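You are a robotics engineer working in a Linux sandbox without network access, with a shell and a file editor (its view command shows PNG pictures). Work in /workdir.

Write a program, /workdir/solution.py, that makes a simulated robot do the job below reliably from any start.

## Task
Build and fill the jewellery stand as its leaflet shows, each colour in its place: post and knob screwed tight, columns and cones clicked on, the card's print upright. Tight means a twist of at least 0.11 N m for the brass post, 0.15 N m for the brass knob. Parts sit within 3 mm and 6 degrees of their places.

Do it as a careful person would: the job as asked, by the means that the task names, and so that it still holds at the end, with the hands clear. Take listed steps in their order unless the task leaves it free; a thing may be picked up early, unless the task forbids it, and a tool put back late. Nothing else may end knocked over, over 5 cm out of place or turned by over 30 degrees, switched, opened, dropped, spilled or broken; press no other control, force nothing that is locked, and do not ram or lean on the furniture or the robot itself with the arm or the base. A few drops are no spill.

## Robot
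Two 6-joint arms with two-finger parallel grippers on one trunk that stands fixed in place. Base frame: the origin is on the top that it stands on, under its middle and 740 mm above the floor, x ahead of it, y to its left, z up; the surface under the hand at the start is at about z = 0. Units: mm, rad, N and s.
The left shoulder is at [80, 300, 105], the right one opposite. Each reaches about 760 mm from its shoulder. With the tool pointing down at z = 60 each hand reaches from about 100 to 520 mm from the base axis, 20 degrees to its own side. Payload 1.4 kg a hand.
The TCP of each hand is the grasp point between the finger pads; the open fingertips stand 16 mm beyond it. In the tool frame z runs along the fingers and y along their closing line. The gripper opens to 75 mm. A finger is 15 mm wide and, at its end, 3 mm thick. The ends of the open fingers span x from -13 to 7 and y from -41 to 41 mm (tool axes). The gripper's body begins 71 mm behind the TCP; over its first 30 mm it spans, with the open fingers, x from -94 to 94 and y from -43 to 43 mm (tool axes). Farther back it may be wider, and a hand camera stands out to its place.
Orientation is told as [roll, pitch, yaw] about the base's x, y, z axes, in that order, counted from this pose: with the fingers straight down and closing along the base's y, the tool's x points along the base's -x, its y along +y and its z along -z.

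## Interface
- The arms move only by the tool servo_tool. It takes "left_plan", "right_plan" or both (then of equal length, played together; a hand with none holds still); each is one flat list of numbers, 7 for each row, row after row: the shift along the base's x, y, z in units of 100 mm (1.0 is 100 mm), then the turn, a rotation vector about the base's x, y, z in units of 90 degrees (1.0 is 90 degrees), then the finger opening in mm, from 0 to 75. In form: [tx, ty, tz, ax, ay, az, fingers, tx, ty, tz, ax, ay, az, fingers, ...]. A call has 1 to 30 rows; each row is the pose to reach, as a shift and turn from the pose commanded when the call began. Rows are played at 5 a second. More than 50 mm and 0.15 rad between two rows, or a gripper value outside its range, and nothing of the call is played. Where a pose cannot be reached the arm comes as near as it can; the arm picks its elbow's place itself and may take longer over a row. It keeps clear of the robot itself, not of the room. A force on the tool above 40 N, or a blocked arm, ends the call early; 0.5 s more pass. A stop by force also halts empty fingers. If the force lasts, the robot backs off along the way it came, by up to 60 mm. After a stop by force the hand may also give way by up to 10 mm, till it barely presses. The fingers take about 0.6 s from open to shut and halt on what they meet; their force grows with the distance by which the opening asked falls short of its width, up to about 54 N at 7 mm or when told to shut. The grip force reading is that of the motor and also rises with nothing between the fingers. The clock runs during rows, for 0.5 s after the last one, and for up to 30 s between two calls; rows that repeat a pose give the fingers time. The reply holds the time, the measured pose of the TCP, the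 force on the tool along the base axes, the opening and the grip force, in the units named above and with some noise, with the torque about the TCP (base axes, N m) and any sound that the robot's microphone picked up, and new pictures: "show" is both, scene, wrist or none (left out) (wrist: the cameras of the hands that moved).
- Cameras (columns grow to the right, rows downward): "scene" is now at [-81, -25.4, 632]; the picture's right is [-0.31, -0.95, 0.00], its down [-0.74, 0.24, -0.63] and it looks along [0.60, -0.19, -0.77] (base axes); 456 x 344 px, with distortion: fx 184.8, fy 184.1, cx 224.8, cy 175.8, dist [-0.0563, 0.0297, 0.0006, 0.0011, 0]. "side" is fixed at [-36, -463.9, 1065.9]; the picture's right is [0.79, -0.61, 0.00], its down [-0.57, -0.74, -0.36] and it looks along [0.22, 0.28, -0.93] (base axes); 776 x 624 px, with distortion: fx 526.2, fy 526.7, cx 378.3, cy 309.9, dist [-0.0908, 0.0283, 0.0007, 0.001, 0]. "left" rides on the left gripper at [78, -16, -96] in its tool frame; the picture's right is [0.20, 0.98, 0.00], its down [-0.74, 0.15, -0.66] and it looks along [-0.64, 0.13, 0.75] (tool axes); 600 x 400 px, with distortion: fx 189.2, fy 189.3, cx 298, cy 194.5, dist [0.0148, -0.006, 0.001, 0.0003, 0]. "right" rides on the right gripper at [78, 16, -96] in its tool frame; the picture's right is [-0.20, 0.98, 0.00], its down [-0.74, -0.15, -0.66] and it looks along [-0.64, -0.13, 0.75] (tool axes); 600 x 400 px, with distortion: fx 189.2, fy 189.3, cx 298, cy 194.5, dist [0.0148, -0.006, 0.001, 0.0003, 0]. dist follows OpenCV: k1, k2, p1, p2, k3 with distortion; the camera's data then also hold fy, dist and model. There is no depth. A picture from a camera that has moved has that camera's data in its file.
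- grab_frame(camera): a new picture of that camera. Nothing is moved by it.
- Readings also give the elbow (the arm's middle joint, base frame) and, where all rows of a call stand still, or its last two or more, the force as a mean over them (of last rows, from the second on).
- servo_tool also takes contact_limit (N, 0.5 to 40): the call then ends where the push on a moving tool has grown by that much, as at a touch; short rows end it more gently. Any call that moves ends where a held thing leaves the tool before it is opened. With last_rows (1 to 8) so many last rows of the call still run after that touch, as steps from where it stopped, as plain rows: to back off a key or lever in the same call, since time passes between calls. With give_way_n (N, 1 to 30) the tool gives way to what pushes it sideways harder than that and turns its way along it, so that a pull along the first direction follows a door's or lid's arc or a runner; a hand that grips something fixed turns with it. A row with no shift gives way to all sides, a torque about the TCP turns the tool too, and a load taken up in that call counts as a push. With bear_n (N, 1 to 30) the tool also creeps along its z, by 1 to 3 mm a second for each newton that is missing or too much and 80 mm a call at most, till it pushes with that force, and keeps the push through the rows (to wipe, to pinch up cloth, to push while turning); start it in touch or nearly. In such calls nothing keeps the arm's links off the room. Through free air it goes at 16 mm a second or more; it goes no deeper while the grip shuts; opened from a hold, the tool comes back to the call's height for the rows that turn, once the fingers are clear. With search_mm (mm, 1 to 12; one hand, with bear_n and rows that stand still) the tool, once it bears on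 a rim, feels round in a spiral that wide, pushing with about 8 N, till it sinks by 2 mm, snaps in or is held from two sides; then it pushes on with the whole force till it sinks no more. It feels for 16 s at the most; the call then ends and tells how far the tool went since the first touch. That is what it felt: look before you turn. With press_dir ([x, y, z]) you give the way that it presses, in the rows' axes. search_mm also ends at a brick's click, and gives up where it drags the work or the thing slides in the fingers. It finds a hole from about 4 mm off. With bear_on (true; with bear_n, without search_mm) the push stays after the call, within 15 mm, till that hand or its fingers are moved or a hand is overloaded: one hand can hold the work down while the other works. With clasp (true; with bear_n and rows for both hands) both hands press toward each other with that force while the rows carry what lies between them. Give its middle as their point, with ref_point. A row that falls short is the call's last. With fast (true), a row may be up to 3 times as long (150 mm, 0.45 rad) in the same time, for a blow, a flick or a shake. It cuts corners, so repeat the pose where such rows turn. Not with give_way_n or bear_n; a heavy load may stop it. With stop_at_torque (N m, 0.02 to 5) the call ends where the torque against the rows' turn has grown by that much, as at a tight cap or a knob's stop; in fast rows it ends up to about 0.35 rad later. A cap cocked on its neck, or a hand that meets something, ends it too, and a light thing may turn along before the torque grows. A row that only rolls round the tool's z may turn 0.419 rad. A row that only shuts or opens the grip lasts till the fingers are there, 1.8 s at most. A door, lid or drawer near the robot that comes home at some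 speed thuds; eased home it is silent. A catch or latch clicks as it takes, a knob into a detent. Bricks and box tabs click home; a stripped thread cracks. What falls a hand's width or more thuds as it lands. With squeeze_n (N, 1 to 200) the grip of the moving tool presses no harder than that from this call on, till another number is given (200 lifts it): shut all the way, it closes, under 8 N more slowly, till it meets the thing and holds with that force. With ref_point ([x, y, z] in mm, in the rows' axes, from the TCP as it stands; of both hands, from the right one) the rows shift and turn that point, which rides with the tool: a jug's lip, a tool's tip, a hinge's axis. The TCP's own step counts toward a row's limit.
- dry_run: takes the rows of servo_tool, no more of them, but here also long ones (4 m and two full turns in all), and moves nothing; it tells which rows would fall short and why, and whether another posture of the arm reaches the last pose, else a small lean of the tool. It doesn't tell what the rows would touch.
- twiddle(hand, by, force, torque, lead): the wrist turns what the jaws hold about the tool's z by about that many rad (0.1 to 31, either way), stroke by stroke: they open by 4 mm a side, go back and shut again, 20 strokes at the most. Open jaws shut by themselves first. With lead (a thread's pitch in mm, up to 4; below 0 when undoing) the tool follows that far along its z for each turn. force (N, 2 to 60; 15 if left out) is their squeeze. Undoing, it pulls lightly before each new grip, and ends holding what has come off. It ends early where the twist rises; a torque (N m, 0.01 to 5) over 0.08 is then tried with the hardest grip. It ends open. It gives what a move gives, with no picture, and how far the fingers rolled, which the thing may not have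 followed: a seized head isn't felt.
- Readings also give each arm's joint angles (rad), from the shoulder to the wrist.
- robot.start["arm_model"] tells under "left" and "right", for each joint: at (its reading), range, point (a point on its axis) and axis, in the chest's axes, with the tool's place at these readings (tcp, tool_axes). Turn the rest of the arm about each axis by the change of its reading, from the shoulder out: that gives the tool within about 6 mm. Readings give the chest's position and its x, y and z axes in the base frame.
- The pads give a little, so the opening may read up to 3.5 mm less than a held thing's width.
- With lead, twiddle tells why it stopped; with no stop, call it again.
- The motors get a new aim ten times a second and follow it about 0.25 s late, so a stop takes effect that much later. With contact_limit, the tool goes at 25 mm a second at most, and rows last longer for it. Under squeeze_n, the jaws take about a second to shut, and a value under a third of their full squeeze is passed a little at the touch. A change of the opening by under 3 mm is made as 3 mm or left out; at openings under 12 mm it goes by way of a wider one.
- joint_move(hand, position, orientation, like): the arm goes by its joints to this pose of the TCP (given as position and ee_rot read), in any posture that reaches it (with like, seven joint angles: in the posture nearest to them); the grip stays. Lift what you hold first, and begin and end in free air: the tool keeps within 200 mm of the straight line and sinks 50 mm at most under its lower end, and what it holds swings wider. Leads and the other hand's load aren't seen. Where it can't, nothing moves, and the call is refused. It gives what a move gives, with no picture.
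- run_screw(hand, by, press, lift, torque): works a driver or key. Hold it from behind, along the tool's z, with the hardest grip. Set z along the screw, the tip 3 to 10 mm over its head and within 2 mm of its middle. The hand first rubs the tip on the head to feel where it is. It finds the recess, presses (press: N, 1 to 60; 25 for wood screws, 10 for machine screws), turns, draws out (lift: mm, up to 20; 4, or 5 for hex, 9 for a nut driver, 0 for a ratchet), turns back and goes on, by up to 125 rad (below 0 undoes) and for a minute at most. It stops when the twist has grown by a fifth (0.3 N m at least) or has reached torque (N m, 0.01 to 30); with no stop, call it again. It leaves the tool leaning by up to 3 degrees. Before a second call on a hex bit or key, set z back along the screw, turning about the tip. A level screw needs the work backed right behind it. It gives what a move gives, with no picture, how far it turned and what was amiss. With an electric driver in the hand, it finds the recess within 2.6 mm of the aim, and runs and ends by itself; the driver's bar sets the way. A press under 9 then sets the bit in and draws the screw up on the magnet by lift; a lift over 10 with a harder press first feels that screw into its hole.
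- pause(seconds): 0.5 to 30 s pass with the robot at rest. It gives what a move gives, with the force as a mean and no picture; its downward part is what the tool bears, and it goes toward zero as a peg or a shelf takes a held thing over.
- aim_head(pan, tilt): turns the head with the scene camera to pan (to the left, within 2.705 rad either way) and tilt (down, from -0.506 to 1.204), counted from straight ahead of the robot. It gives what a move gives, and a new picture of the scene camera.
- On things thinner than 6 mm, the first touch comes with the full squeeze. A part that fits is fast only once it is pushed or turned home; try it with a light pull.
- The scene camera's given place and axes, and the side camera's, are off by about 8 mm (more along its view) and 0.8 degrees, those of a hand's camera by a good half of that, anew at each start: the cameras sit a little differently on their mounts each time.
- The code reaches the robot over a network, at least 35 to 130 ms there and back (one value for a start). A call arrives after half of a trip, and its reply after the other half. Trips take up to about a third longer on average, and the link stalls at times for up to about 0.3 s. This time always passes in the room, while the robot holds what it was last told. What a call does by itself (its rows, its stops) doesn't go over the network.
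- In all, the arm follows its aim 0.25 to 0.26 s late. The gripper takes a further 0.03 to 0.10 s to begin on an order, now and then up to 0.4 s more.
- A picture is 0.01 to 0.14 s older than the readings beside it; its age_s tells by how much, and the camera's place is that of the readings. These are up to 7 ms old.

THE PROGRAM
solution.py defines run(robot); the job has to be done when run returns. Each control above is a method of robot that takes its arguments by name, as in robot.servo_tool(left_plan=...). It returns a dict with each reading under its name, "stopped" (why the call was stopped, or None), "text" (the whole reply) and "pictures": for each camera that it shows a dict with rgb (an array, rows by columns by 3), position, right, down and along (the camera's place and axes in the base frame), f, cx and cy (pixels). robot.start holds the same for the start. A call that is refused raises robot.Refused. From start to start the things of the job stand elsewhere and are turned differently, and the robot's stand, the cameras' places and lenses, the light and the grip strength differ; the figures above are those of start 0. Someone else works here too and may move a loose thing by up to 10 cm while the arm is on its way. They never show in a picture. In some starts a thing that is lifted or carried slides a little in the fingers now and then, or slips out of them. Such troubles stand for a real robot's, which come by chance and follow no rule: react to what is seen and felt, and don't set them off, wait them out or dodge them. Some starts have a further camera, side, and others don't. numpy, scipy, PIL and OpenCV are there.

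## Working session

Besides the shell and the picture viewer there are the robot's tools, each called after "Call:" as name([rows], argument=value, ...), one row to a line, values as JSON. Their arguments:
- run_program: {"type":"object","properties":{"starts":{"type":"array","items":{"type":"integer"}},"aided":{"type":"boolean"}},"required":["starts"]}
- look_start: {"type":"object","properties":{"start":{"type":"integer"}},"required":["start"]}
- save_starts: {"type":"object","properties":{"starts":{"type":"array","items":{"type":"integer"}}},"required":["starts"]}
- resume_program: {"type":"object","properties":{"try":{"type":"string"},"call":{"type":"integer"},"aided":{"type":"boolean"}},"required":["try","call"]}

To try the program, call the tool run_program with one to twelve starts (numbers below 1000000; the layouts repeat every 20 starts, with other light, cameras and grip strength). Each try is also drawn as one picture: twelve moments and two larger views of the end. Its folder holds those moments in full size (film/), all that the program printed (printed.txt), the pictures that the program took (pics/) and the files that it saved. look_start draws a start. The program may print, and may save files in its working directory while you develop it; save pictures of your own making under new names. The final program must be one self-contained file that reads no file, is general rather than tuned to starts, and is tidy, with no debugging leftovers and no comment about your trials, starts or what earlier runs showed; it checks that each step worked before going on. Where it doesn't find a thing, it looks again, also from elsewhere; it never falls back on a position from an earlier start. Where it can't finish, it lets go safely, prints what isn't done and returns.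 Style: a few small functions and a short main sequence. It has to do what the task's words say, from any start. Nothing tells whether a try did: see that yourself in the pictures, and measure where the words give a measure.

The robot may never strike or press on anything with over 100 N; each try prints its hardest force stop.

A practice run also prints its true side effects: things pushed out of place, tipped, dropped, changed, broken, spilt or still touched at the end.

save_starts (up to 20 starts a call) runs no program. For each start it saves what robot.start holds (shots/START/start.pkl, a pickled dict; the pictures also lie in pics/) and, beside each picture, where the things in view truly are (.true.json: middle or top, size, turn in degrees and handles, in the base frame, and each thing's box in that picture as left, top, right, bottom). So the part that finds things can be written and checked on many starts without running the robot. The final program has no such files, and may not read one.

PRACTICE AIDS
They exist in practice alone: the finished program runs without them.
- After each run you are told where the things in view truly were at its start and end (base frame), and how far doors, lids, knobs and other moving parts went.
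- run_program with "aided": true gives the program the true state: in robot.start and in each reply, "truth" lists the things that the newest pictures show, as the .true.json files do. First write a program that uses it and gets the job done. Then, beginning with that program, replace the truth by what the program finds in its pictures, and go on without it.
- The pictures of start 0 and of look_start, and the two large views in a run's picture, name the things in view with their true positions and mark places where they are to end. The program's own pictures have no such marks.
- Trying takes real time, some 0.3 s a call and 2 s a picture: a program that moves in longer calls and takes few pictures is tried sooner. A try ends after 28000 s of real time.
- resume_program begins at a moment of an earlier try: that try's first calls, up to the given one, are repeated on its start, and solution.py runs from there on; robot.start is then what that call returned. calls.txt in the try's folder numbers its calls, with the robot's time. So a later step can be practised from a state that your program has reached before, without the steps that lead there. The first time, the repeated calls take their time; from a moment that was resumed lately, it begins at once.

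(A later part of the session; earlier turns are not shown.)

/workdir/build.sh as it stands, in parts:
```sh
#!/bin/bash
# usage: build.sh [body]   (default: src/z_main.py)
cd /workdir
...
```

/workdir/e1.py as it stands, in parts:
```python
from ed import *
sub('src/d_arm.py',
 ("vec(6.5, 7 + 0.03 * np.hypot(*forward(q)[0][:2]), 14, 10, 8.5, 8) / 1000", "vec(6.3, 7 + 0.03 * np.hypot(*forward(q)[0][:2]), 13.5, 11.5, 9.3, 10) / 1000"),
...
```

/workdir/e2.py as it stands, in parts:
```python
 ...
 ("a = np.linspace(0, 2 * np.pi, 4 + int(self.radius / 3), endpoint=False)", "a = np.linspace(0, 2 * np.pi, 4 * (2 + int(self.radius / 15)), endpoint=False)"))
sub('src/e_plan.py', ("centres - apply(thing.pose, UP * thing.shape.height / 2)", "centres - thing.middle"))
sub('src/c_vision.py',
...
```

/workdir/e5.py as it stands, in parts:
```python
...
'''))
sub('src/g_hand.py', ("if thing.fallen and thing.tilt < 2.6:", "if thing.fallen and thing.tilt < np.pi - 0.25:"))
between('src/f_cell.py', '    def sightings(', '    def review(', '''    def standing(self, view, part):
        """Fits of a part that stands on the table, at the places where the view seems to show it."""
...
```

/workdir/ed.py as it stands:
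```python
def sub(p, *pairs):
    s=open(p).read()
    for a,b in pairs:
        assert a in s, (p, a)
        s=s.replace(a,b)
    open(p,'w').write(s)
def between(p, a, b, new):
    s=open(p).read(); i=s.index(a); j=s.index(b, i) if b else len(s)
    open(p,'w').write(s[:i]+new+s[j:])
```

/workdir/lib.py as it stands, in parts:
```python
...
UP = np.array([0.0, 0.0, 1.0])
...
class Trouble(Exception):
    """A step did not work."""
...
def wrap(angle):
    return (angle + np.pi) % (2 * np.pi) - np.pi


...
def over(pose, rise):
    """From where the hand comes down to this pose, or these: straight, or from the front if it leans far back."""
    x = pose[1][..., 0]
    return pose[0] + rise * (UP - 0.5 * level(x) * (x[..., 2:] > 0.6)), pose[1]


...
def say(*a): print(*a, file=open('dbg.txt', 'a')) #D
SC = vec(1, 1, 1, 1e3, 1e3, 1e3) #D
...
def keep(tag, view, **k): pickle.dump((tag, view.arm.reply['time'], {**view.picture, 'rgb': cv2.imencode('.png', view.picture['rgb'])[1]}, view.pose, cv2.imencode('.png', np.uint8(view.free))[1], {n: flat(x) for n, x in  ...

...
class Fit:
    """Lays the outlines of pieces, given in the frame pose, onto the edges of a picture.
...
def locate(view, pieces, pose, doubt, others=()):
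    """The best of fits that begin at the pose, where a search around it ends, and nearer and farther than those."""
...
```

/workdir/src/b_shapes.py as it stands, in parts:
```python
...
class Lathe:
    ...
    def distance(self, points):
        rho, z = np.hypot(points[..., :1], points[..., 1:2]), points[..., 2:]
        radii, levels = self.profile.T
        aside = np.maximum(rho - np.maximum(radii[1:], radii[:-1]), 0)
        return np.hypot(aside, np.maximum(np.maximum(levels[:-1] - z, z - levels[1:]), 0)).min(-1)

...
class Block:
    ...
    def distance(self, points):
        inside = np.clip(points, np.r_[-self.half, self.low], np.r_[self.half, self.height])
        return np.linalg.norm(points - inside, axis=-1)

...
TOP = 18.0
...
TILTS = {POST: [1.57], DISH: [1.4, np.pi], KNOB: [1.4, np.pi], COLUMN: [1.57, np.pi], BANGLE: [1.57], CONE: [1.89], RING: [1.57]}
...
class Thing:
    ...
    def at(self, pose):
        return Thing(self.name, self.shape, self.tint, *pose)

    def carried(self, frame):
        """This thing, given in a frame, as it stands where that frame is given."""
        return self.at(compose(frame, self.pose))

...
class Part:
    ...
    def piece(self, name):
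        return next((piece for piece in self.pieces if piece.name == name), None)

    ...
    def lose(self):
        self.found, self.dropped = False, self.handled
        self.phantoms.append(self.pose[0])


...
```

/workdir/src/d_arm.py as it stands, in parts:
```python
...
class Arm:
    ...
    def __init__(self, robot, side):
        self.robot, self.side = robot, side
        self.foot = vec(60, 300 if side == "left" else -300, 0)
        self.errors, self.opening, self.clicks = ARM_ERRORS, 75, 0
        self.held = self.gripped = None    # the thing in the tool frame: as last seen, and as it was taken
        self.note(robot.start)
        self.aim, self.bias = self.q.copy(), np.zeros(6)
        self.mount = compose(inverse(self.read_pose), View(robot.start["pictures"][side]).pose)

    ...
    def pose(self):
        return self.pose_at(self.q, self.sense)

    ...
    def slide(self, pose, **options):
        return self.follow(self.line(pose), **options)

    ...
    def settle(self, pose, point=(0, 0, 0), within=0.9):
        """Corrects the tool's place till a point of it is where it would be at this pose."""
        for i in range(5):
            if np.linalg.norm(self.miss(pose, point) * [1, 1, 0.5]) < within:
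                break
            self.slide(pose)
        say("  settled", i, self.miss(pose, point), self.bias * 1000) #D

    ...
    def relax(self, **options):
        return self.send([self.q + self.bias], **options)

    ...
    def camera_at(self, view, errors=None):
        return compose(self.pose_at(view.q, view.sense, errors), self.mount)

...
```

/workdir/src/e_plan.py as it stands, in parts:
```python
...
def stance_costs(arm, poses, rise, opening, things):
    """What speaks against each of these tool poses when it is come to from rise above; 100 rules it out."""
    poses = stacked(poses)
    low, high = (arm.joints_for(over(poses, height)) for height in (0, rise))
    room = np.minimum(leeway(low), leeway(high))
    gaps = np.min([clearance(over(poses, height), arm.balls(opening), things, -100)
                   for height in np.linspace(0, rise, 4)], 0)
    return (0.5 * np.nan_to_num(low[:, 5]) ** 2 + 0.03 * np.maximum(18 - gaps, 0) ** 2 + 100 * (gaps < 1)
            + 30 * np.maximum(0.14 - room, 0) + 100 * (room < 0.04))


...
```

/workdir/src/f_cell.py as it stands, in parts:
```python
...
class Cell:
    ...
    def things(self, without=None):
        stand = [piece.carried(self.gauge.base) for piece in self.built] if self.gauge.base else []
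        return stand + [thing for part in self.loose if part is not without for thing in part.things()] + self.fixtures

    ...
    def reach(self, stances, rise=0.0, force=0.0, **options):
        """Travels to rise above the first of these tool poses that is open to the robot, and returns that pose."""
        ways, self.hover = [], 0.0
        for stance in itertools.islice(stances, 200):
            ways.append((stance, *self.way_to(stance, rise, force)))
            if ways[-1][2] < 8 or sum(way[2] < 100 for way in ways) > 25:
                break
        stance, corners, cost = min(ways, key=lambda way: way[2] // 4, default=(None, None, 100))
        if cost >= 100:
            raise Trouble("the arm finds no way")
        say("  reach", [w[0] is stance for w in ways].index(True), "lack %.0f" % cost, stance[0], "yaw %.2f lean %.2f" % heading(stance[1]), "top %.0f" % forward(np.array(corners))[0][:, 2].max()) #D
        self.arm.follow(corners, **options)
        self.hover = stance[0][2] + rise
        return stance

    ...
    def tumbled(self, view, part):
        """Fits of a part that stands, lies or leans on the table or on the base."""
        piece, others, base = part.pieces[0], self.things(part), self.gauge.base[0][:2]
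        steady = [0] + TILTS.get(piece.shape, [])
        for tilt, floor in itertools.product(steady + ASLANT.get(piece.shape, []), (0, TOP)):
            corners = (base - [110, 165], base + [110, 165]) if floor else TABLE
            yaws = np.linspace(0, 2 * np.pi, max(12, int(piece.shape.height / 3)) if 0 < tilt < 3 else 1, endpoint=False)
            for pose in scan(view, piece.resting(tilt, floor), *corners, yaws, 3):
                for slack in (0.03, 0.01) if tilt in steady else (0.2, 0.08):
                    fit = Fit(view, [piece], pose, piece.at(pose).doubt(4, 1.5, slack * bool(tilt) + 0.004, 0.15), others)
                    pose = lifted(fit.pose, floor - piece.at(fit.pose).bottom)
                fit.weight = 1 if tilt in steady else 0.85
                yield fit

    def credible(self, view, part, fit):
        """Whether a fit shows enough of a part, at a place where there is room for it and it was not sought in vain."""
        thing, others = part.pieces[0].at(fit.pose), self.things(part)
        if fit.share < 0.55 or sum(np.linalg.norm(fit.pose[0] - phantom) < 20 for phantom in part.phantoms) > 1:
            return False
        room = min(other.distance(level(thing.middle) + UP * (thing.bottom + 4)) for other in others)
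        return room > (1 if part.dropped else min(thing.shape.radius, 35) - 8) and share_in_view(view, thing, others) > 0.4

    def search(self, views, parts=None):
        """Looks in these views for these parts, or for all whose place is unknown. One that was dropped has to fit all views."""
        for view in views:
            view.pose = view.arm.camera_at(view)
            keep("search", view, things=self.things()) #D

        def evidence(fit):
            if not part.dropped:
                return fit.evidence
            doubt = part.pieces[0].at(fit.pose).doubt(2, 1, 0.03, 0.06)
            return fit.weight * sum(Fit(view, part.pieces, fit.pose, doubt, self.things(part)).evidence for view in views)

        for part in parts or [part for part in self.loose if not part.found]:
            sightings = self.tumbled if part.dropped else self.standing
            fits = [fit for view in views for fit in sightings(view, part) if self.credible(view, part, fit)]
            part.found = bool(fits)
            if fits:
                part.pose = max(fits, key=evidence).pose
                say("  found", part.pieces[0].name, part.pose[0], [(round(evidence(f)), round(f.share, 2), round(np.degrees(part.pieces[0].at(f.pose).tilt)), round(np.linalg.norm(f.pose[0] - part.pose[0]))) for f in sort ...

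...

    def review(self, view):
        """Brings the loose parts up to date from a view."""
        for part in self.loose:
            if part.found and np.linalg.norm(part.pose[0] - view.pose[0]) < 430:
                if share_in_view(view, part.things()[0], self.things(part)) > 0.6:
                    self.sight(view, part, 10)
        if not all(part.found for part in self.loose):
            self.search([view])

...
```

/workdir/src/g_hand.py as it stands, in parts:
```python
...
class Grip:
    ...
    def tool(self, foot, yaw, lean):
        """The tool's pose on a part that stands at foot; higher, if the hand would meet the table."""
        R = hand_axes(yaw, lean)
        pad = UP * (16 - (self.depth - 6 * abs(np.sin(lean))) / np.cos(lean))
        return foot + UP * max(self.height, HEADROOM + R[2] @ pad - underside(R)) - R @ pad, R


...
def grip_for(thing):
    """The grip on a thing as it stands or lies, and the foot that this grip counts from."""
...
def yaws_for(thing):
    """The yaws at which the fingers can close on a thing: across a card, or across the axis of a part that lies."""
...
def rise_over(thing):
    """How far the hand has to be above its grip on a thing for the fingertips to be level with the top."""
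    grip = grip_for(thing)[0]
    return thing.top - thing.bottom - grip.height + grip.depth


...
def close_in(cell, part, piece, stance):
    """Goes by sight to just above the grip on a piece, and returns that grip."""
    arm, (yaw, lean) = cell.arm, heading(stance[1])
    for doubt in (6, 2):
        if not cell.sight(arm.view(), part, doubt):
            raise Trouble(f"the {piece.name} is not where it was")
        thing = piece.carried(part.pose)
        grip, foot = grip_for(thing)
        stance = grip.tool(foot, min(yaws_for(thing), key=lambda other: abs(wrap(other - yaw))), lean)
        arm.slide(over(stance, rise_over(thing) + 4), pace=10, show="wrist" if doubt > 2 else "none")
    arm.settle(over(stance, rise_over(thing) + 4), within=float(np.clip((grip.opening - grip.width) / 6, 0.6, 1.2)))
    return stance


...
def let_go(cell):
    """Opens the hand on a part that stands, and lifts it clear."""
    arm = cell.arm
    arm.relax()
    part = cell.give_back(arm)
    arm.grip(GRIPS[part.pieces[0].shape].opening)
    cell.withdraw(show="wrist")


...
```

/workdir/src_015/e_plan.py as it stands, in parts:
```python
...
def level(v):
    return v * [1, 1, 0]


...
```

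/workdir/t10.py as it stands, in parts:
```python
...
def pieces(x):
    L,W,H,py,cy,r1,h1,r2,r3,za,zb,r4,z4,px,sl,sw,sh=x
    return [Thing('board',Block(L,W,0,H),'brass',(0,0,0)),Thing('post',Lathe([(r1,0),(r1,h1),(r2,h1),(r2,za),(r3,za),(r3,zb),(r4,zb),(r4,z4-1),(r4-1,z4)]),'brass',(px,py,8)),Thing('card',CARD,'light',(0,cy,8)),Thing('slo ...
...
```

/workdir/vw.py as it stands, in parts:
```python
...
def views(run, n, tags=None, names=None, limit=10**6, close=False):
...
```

```bash
cd /workdir; sed -n '290,320p;356,376p' runs/019_start6/dbg.txt | cut -c1-260; ls runs/019_start6 runs/019_start6/film
```

```text
pick column right [ 178.3 -524.6   28.4] tilt 1.58 cost 1.7 t507
  reach 0 lack 0 [ 144.1 -497.8   32.1] yaw -0.67 lean 0.70 top 150
  sight column [196] [217] [-0.2  1.5 -0.8 15.5 19.8 -0.6]
  sight column [197] [221] [-0.4 -0.3  0.2 -1.6 -1.9 -1.7]
  settled 4 [-0.7 -0.2  2.5] [-1.9  3.8  0.1 -1.  -2.1 -0.1]
  STOP t542 F[-1.8, 1.6, 9.6] M[0.95, 0.84, 0.06] w74.9 f0 right hand out of reach, approached as far as the arm can: row 9 (row 9: the arm would meet the robot's body; short by 3.0 mm and 0.0 rad) stops so far: 1
  STOP t544 F[-1.6, -1.0, 6.1] M[0.5, 0.38, 0.01] w74.9 f0 right hand out of reach, approached as far as the arm can: row 1 (row 1: the arm would meet the robot's body; short by 9.0 mm and 0.017 rad) stops so far: 1
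  STOP t545 F[-1.7, -0.1, 6.5] M[0.49, 0.43, 0.03] w74.9 f0 right hand out of reach, approached as far as the arm can: row 1 (row 1: the arm would meet the robot's body; short by 10.0 mm and 0.017 rad) stops so far: 1
TROUBLE Trouble('the arm fell short') t546
  reach 0 lack 0 [ 194.3 -277.8  201.5] yaw 0.27 lean 0.30 top 207
  gauge slab True 566 648 [ 0.2 -1.   0.1 -1.7  0.8 -2.4]
  reach 0 lack 0 [ 141.2 -512.3  107.7] yaw -0.46 lean 0.15 top 144
  reach 0 lack 0 [ 131.  -496.1  107.7] yaw -1.86 lean 0.15 top 144
  found column [ 178.5 -525.9   28.4] [(180, 0.8, 91, 0), (178, 0.8, 90, 1), (151, 0.8, 90, 2), (20, 0.6, 89, 70), (-51, 0.65, 64, 130), (-53, 0.62, 64, 123)]
pick column right [ 178.5 -525.9   28.4] tilt 1.59 cost 1.7 t558
  reach 0 lack 0 [ 144.  -499.5   31.8] yaw -0.65 lean 0.70 top 150
  sight column [196] [217] [ -0.2   2.4  -0.4  18.3  23.3 -14.9]
  sight column [197] [221] [ 0.2  0.1 -0.1 -0.3 -0.4  0.5]
  settled 3 [-0.1  0.9  0.5] [ 0.5  0.3 -3.8  0.2 -3.1  1.6]
  STOP t594 F[-2.7, -0.9, 4.7] M[0.31, 0.21, 0.04] w74.9 f0 right hand out of reach, approached as far as the arm can: row 8 (row 8: the arm would meet the robot's body; short by 8.0 mm and 0.0 rad) stops so far: 1
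  STOP t596 F[1.1, 1.5, 6.0] M[0.42, 0.37, -0.11] w74.9 f0 right hand out of reach, approached as far as the arm can: row 1 (row 1: the arm would meet the robot's body; short by 8.0 mm and 0.017 rad) stops so far: 1
  STOP t597 F[0.2, 0.9, 3.7] M[0.36, 0.34, -0.08] w74.9 f0 right hand out of reach, approached as far as the arm can: row 1 (row 1: the arm would meet the robot's body; short by 8.0 mm and 0.017 rad) stops so far: 1
  STOP t599 F[0.7, 2.6, 3.4] M[0.35, 0.3, -0.07] w74.9 f0 right hand out of reach, approached as far as the arm can: row 1 (row 1: the arm would meet the robot's body; short by 8.0 mm and 0.017 rad) stops so far: 1
  STOP t600 F[0.3, 0.9, 3.7] M[0.32, 0.32, -0.08] w74.9 f0 right hand out of reach, approached as far as the arm can: row 1 (row 1: the arm would meet the robot's body; short by 8.0 mm and 0.017 rad) stops so far: 1
  STOP t602 F[-0.3, 1.4, 3.8] M[0.38, 0.34, -0.01] w74.9 f0 right hand out of reach, approached as far as the arm can: row 1 (row 1: the arm would meet the robot's body; short by 8.0 mm and 0.017 rad) stops so far: 1
  settled 4 [-0.4  1.9  7.9] [ 0.5  0.3 -3.8  0.2 -3.1  1.6]
  down [-3.9  1.3 -7. ] t603 F[0.3, 0.5, 1.5] M[0.21, 0.27, 0.01] w74.9 f0 stops so far: 1
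TROUBLE Trouble('the fingers do not get down beside the column') t603
  reach 0 lack 0 [ 194.2 -278.   201.5] yaw 0.27 lean 0.30 top 207
  gauge slab True 564 648 [-0.1 -0.   0.2  0.   0.9  1.4]
  reach 0 lack 0 [ 141.9 -512.5  107.7] yaw -0.46 lean 0.15 top 144
FAILED column the fingers do not get down beside the column
  reach 0 lack 0 [ 200.5 -518.8  215. ] yaw -1.00 lean 0.50 top 223
  reach 0 lack 0 [ 345.  -507.6  172.7] yaw -0.59 lean 0.15 top 175
pick dish right [ 394.3 -522.2  -11.9] tilt 0.01 cost 0.6 t719
  reach 0 lack 0 [ 392.5 -521.7    7. ] yaw -0.26 lean 0.20 top 144
  sight dish [131] [218] [ 6.1 -0.3  7.8 -1.1 -1.5  0.3]
  sight dish [162] [244] [-9.5  6.1  1.1  2.4 -0.8  0.1]
  settled 4 [-0.5  0.4  0.7] [ 0.6 -0.4 -0.1 -5.   2.9  5.3]
    sink 13.6 13.8 [0.6, -0.4, 3.4]
    sink 10.6 13.3 [1.1, 0.5, 3.3]
    sink 7.6 11.5 [0.7, 1.4, 5.1]
    sink 4.6 10.3 [1.7, 1.3, 6.1]
    sink 1.6 4.0 [0.1, 0.5, 3.6]
    sink -1.4 3.6 [0.7, 1.1, 6.1]
  floor 6.6
  settled 2 [ 0.4  0.7 -0.3] [ 0.6 -3.8  2.3  4.3  8.8 -1.7]
  down [-0.1  0.8  0.3] t739 F[5.0, -2.5, 1.2] M[-0.01, -0.09, -0.03] w74.9 f0 stops so far: 1
  shut t741 F[2.7, -0.7, 0.4] M[0.08, -0.06, -0.1] w12.3 f54 stops so far: 1
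TROUBLE Trouble('the fingers have not got the dish') t743
  reach 0 lack 0 [ 194.2 -278.1  201.5] yaw 0.27 lean 0.30 top 207
  gauge slab True 576 648 [-0.2 -0.2  0.1 -1.6  0.5 -1. ]
runs/019_start6:
calls.txt
dbg.txt
film
film.png
moves.pkl
pics
printed.txt
solution.py
views.pkl

runs/019_start6/film:
00_0s.png
01_24s.png
02_75s.png
03_107s.png
04_138s.png
05_176s.png
06_225s.png
07_292s.png
08_371s.png
09_528s.png
10_694s.png
11_844s.png
```

```bash
cd /workdir; sed -n '196,206p' runs/019_start6/dbg.txt | cut -c1-300; grep -n " 29[0-3]\.\| 28[5-9]\." runs/019_start6/calls.txt | cut -c1-200 | head
```

```text
  shut t284 F[0.0, 2.5, 12.4] M[0.13, 0.15, -0.04] w27.2 f54 
  held [41] [55] [  2.1  -1.1  -1.   -5.1  27.8 -23.6]  [48] [  4.9  -0.8  -4.1  -4.7  81.6 -18.7] w 27.2
aside cone right [ 320. -450.    0.] gap 46 lean -0.64 left 0.68
  reach 0 lack 0 [ 318.3 -461.8   13.3] yaw -1.83 lean -0.64 top 147
  STOP t291 F[1.7, -2.1, -2.3] M[-0.08, -0.04, 0.03] w27.2 f54 the right forearm leant on something, up to 15 N stops so far: 1 stopped in row 16 (right hand): the arm was blocked (forearm on something outside); the commanded pose is now the measured one
TROUBLE Trouble('stopped in row 16 (right hand): the arm was blocked (forearm on something outside); the commanded pose is now the measured one') t292
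  reach 0 lack 0 [ 194.4 -277.7  201.5] yaw 0.27 lean 0.30 top 207
  gauge slab True 564 652 [ 0.1 -0.4  0.3  0.2 -0.7 -4. ]
aside cone right [ 320. -450.    0.] gap 46 lean -0.64 left 0.68
  reach 0 lack 0 [ 318.3 -461.8   13.3] yaw -1.83 lean -0.64 top 137
  held [37] [55] [  1.6  -0.9  -0.7  -3.8  29.1 -18.1] SLID [52] [  4.1  -1.   -3.5  -4.1  39.6 -19.8] w 27.2
174:174 286.7 s servo_tool
175:175 286.9 s dry_run
176:176 290.7 s servo_tool
177:177 291.6 s joint_move
178:178 292.6 s servo_tool
179:179 293.6 s servo_tool
180:180 293.6 s dry_run
```

View /workdir/runs/019_start6/film/07_292s.png

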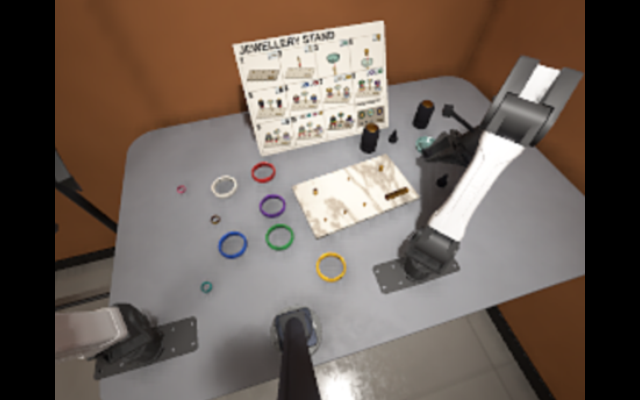

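```bash
cd /workdir; cat ed.py; cat > p1.py <<'EOF'
from ed import *
# poses that ended in trouble are tried less readily
sub('src/d_arm.py', """        self.held = self.gripped = None    # the thing in the tool frame: as last seen, and as it was taken
""", """        self.held = self.gripped = None    # the thing in the tool frame: as last seen, and as it was taken
        self.stance, self.shunned = None, []    # the pose at which it works, and those that have led to trouble
""")
sub('src/e_plan.py', """    return (0.5 * np.nan_to_num(low[:, 5]) ** 2 + 0.03 * np.maximum(18 - gaps, 0) ** 2 + 100 * (gaps < 1)
            + 30 * np.maximum(0.14 - room, 0) + 100 * (room < 0.04))""", """    failures = sum((np.linalg.norm(poses[0] - position, axis=1) < 30) & (np.linalg.norm(poses[1] - R, axis=(1, 2)) < 0.35)
                   for position, R in arm.shunned)
    return (0.5 * np.nan_to_num(low[:, 5]) ** 2 + 0.03 * np.maximum(18 - gaps, 0) ** 2 + 100 * (gaps < 1)
            + 30 * np.maximum(0.14 - room, 0) + 100 * (room < 0.04) + 4 * failures)""")
sub('src/f_cell.py', """        self.hover = stance[0][2] + rise
""", """        self.arm.stance, self.hover = stance, stance[0][2] + rise
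""")
sub('src/z_main.py', """    arm = cell.arm
    arm.relax()
    if arm.held and arm.width""", """    arm = cell.arm
    arm.shunned += [arm.stance] if arm.stance else []
    arm.relax()
    if arm.held and arm.width""")
# only what is over the slab can rest on it
sub('src/f_cell.py', """                fit.weight = 1 if tilt in steady else 0.85
                yield fit
""", """                fit.weight = 1 if tilt in steady else 0.85
                if not floor or slab.distance(level(piece.at(pose).middle) + UP * TOP) < 3:
                    yield fit
""")
sub('src/f_cell.py', """        piece, others, base = part.pieces[0], self.things(part), self.gauge.base[0][:2]
        steady = [0] + TILTS.get(piece.shape, [])
""", """        piece, others, base = part.pieces[0], self.things(part), self.gauge.base[0][:2]
        slab, steady = self.built[0].carried(self.gauge.base), [0] + TILTS.get(piece.shape, [])
""")
between('src/f_cell.py', "    def search(self, views, parts=None):", "    def review(self, view):", '''    def evidence(self, views, part, fit):
        """What speaks for a fit. A part that was dropped has to fit all the views."""
        if not part.dropped:
            return fit.evidence
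        doubt = part.pieces[0].at(fit.pose).doubt(2, 1, 0.03, 0.06)
        return fit.weight * sum(Fit(view, part.pieces, fit.pose, doubt, self.things(part)).evidence for view in views)

    def search(self, views, parts=None):
        """Looks in these views for these parts, or for all whose place is unknown."""
        for view in views:
            view.pose = view.arm.camera_at(view)
            keep("search", view, things=self.things()) #D
        for part in parts or [part for part in self.loose if not part.found]:
            sightings = self.tumbled if part.dropped else self.standing
            fits = [fit for view in views for fit in sightings(view, part) if self.credible(view, part, fit)]
            scores = [self.evidence(views, part, fit) for fit in fits]
            part.found = max(scores, default=0) > 0
            if part.found:
                part.pose = fits[np.argmax(scores)].pose
                say("  found", part.pieces[0].name, part.pose[0], [(round(e), round(f.share, 2), round(np.degrees(part.pieces[0].at(f.pose).tilt)), round(np.linalg.norm(f.pose[0] - part.pose[0]))) for e, f in sorted(zip(scores, fits), key=lambda f: -f[0])[:6]]) #D

    def sight(self, view, part, doubt, upward):
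        """Corrects a part's pose, known within so many mm sideways and upward, from a view; tells whether it was there."""
        thing = part.things()[0]
        tilt, turn = (0.04, 0.08) if thing.fallen else (0.004, doubt / 200)
        fit = locate(view, part.pieces, part.pose, thing.doubt(doubt, upward, tilt, turn), self.things(part))
        if doubt < 10 or fit.share < 0.4: say("  sight", part.pieces[0].name, fit.matched, fit.open, fit.change * SC) #D
        if doubt < 10 or fit.share < 0.4: keep("sight", view, pieces=part.pieces, pose=part.pose, doubt=doubt, others=self.things(part)) #D
        if fit.share < 0.4:
            part.lose()
        else:
            part.pose = fit.pose
        return part.found

''')
sub('src/f_cell.py', "self.sight(view, part, 10)", "self.sight(view, part, 10, 1.5)")
between('src/g_hand.py', "    for doubt in (6, 2):", "    arm.settle(over(stance, rise_over(thing) + 4)", '''    for doubt in (6, 2, 2, 2):
        before = part.pose[0]
        if not cell.sight(arm.view(), part, doubt, min(doubt, 3)):
            raise Trouble(f"the {piece.name} is not where it was")
        thing, steady = piece.carried(part.pose), doubt == 2 and np.linalg.norm(part.pose[0] - before) < 3.5
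        grip, foot = grip_for(thing)
        stance = grip.tool(foot, min(yaws_for(thing), key=lambda other: abs(wrap(other - yaw))), lean)
        arm.slide(over(stance, rise_over(thing) + 4), pace=10, show="none" if steady else "wrist")
        if steady:
            break
''')
EOF
python3 p1.py && cat src/z_main.py dev_tail.py > x7.py && ./build.sh x7.py && grep -n "def sight\b\|def sight(\|def review\|def search\|def evidence" src/f_cell.py; sed -n '/^def close_in/,/^def go_down/p' src/g_hand.py
```

```text
def sub(p, *pairs):
    s=open(p).read()
    for a,b in pairs:
        assert a in s, (p, a)
        s=s.replace(a,b)
    open(p,'w').write(s)
def between(p, a, b, new):
    s=open(p).read(); i=s.index(a); j=s.index(b, i) if b else len(s)
    open(p,'w').write(s[:i]+new+s[j:])
def close_in(cell, part, piece, stance):
    """Goes by sight to just above the grip on a piece, and returns that grip."""
    arm, (yaw, lean) = cell.arm, heading(stance[1])
    for doubt in (6, 2):
        if not cell.sight(arm.view(), part, doubt):
            raise Trouble(f"the {piece.name} is not where it was")
        thing = piece.carried(part.pose)
        grip, foot = grip_for(thing)
        stance = grip.tool(foot, min(yaws_for(thing), key=lambda other: abs(wrap(other - yaw))), lean)
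        arm.slide(over(stance, rise_over(thing) + 4), pace=10, show="wrist" if doubt > 2 else "none")
    arm.settle(over(stance, rise_over(thing) + 4), within=float(np.clip((grip.opening - grip.width) / 6, 0.6, 1.2)))
    return stance


def go_down(arm, part, piece, stance, on_floor):Traceback (most recent call last):
  File "/workdir/p1.py", line 3, in <module>
    sub('src/d_arm.py', """        self.held = self.gripped = None    # the thing in the tool frame: as last seen, and as it was taken
    ~~~^^^^^^^^^^^^^^^^^^^^^^^^^^^^^^^^^^^^^^^^^^^^^^^^^^^^^^^^^^^^^^^^^^^^^^^^^^^^^^^^^^^^^^^^^^^^^^^^^^^^^^^^^^^^^^^^^^^^^^^^^^^^^^^
    """, """        self.held = self.gripped = None    # the thing in the tool frame: as last seen, and as it was taken
    ^^^^^^^^^^^^^^^^^^^^^^^^^^^^^^^^^^^^^^^^^^^^^^^^^^^^^^^^^^^^^^^^^^^^^^^^^^^^^^^^^^^^^^^^^^^^^^^^^^^^^^^^^^^^^^^^^^^
            self.stance, self.shunned = None, []    # the pose at which it works, and those that have led to trouble
            ^^^^^^^^^^^^^^^^^^^^^^^^^^^^^^^^^^^^^^^^^^^^^^^^^^^^^^^^^^^^^^^^^^^^^^^^^^^^^^^^^^^^^^^^^^^^^^^^^^^^^^^^
    """)
    ^^^^
  File "/workdir/ed.py", line 3, in sub
    for a,b in pairs:
        ^^^
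ValueError: too many values to unpack (expected 2)
```

```bash
cd /workdir; cat > ed.py <<'EOF'
def sub(p, a, b):
    s=open(p).read()
    assert s.count(a) == 1, (p, s.count(a), a)
    open(p,'w').write(s.replace(a,b))
def between(p, a, b, new):
    s=open(p).read(); i=s.index(a); j=s.index(b, i) if b else len(s)
    open(p,'w').write(s[:i]+new+s[j:])
EOF
python3 p1.py && cat src/z_main.py dev_tail.py > x7.py && ./build.sh x7.py && grep -n "def sight\b\|def sight(\|def review\|def search\|def evidence" src/f_cell.py; sed -n '/^def close_in/,/^def go_down/p' src/g_hand.py; grep -n "\.sight(" src/*.py
```

```text
201:    def evidence(self, views, part, fit):
208:    def search(self, views, parts=None):
222:    def sight(self, view, part, doubt, upward):
235:    def review(self, view):
def close_in(cell, part, piece, stance):
    """Goes by sight to just above the grip on a piece, and returns that grip."""
    arm, (yaw, lean) = cell.arm, heading(stance[1])
    for doubt in (6, 2, 2, 2):
        before = part.pose[0]
        if not cell.sight(arm.view(), part, doubt, min(doubt, 3)):
            raise Trouble(f"the {piece.name} is not where it was")
        thing, steady = piece.carried(part.pose), doubt == 2 and np.linalg.norm(part.pose[0] - before) < 3.5
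        grip, foot = grip_for(thing)
        stance = grip.tool(foot, min(yaws_for(thing), key=lambda other: abs(wrap(other - yaw))), lean)
        arm.slide(over(stance, rise_over(thing) + 4), pace=10, show="none" if steady else "wrist")
        if steady:
            break
    arm.settle(over(stance, rise_over(thing) + 4), within=float(np.clip((grip.opening - grip.width) / 6, 0.6, 1.2)))
    return stance


def go_down(arm, part, piece, stance, on_floor):
src/f_cell.py:240:                    self.sight(view, part, 10, 1.5)
src/g_hand.py:129:        if not cell.sight(arm.view(), part, doubt, min(doubt, 3)):
```

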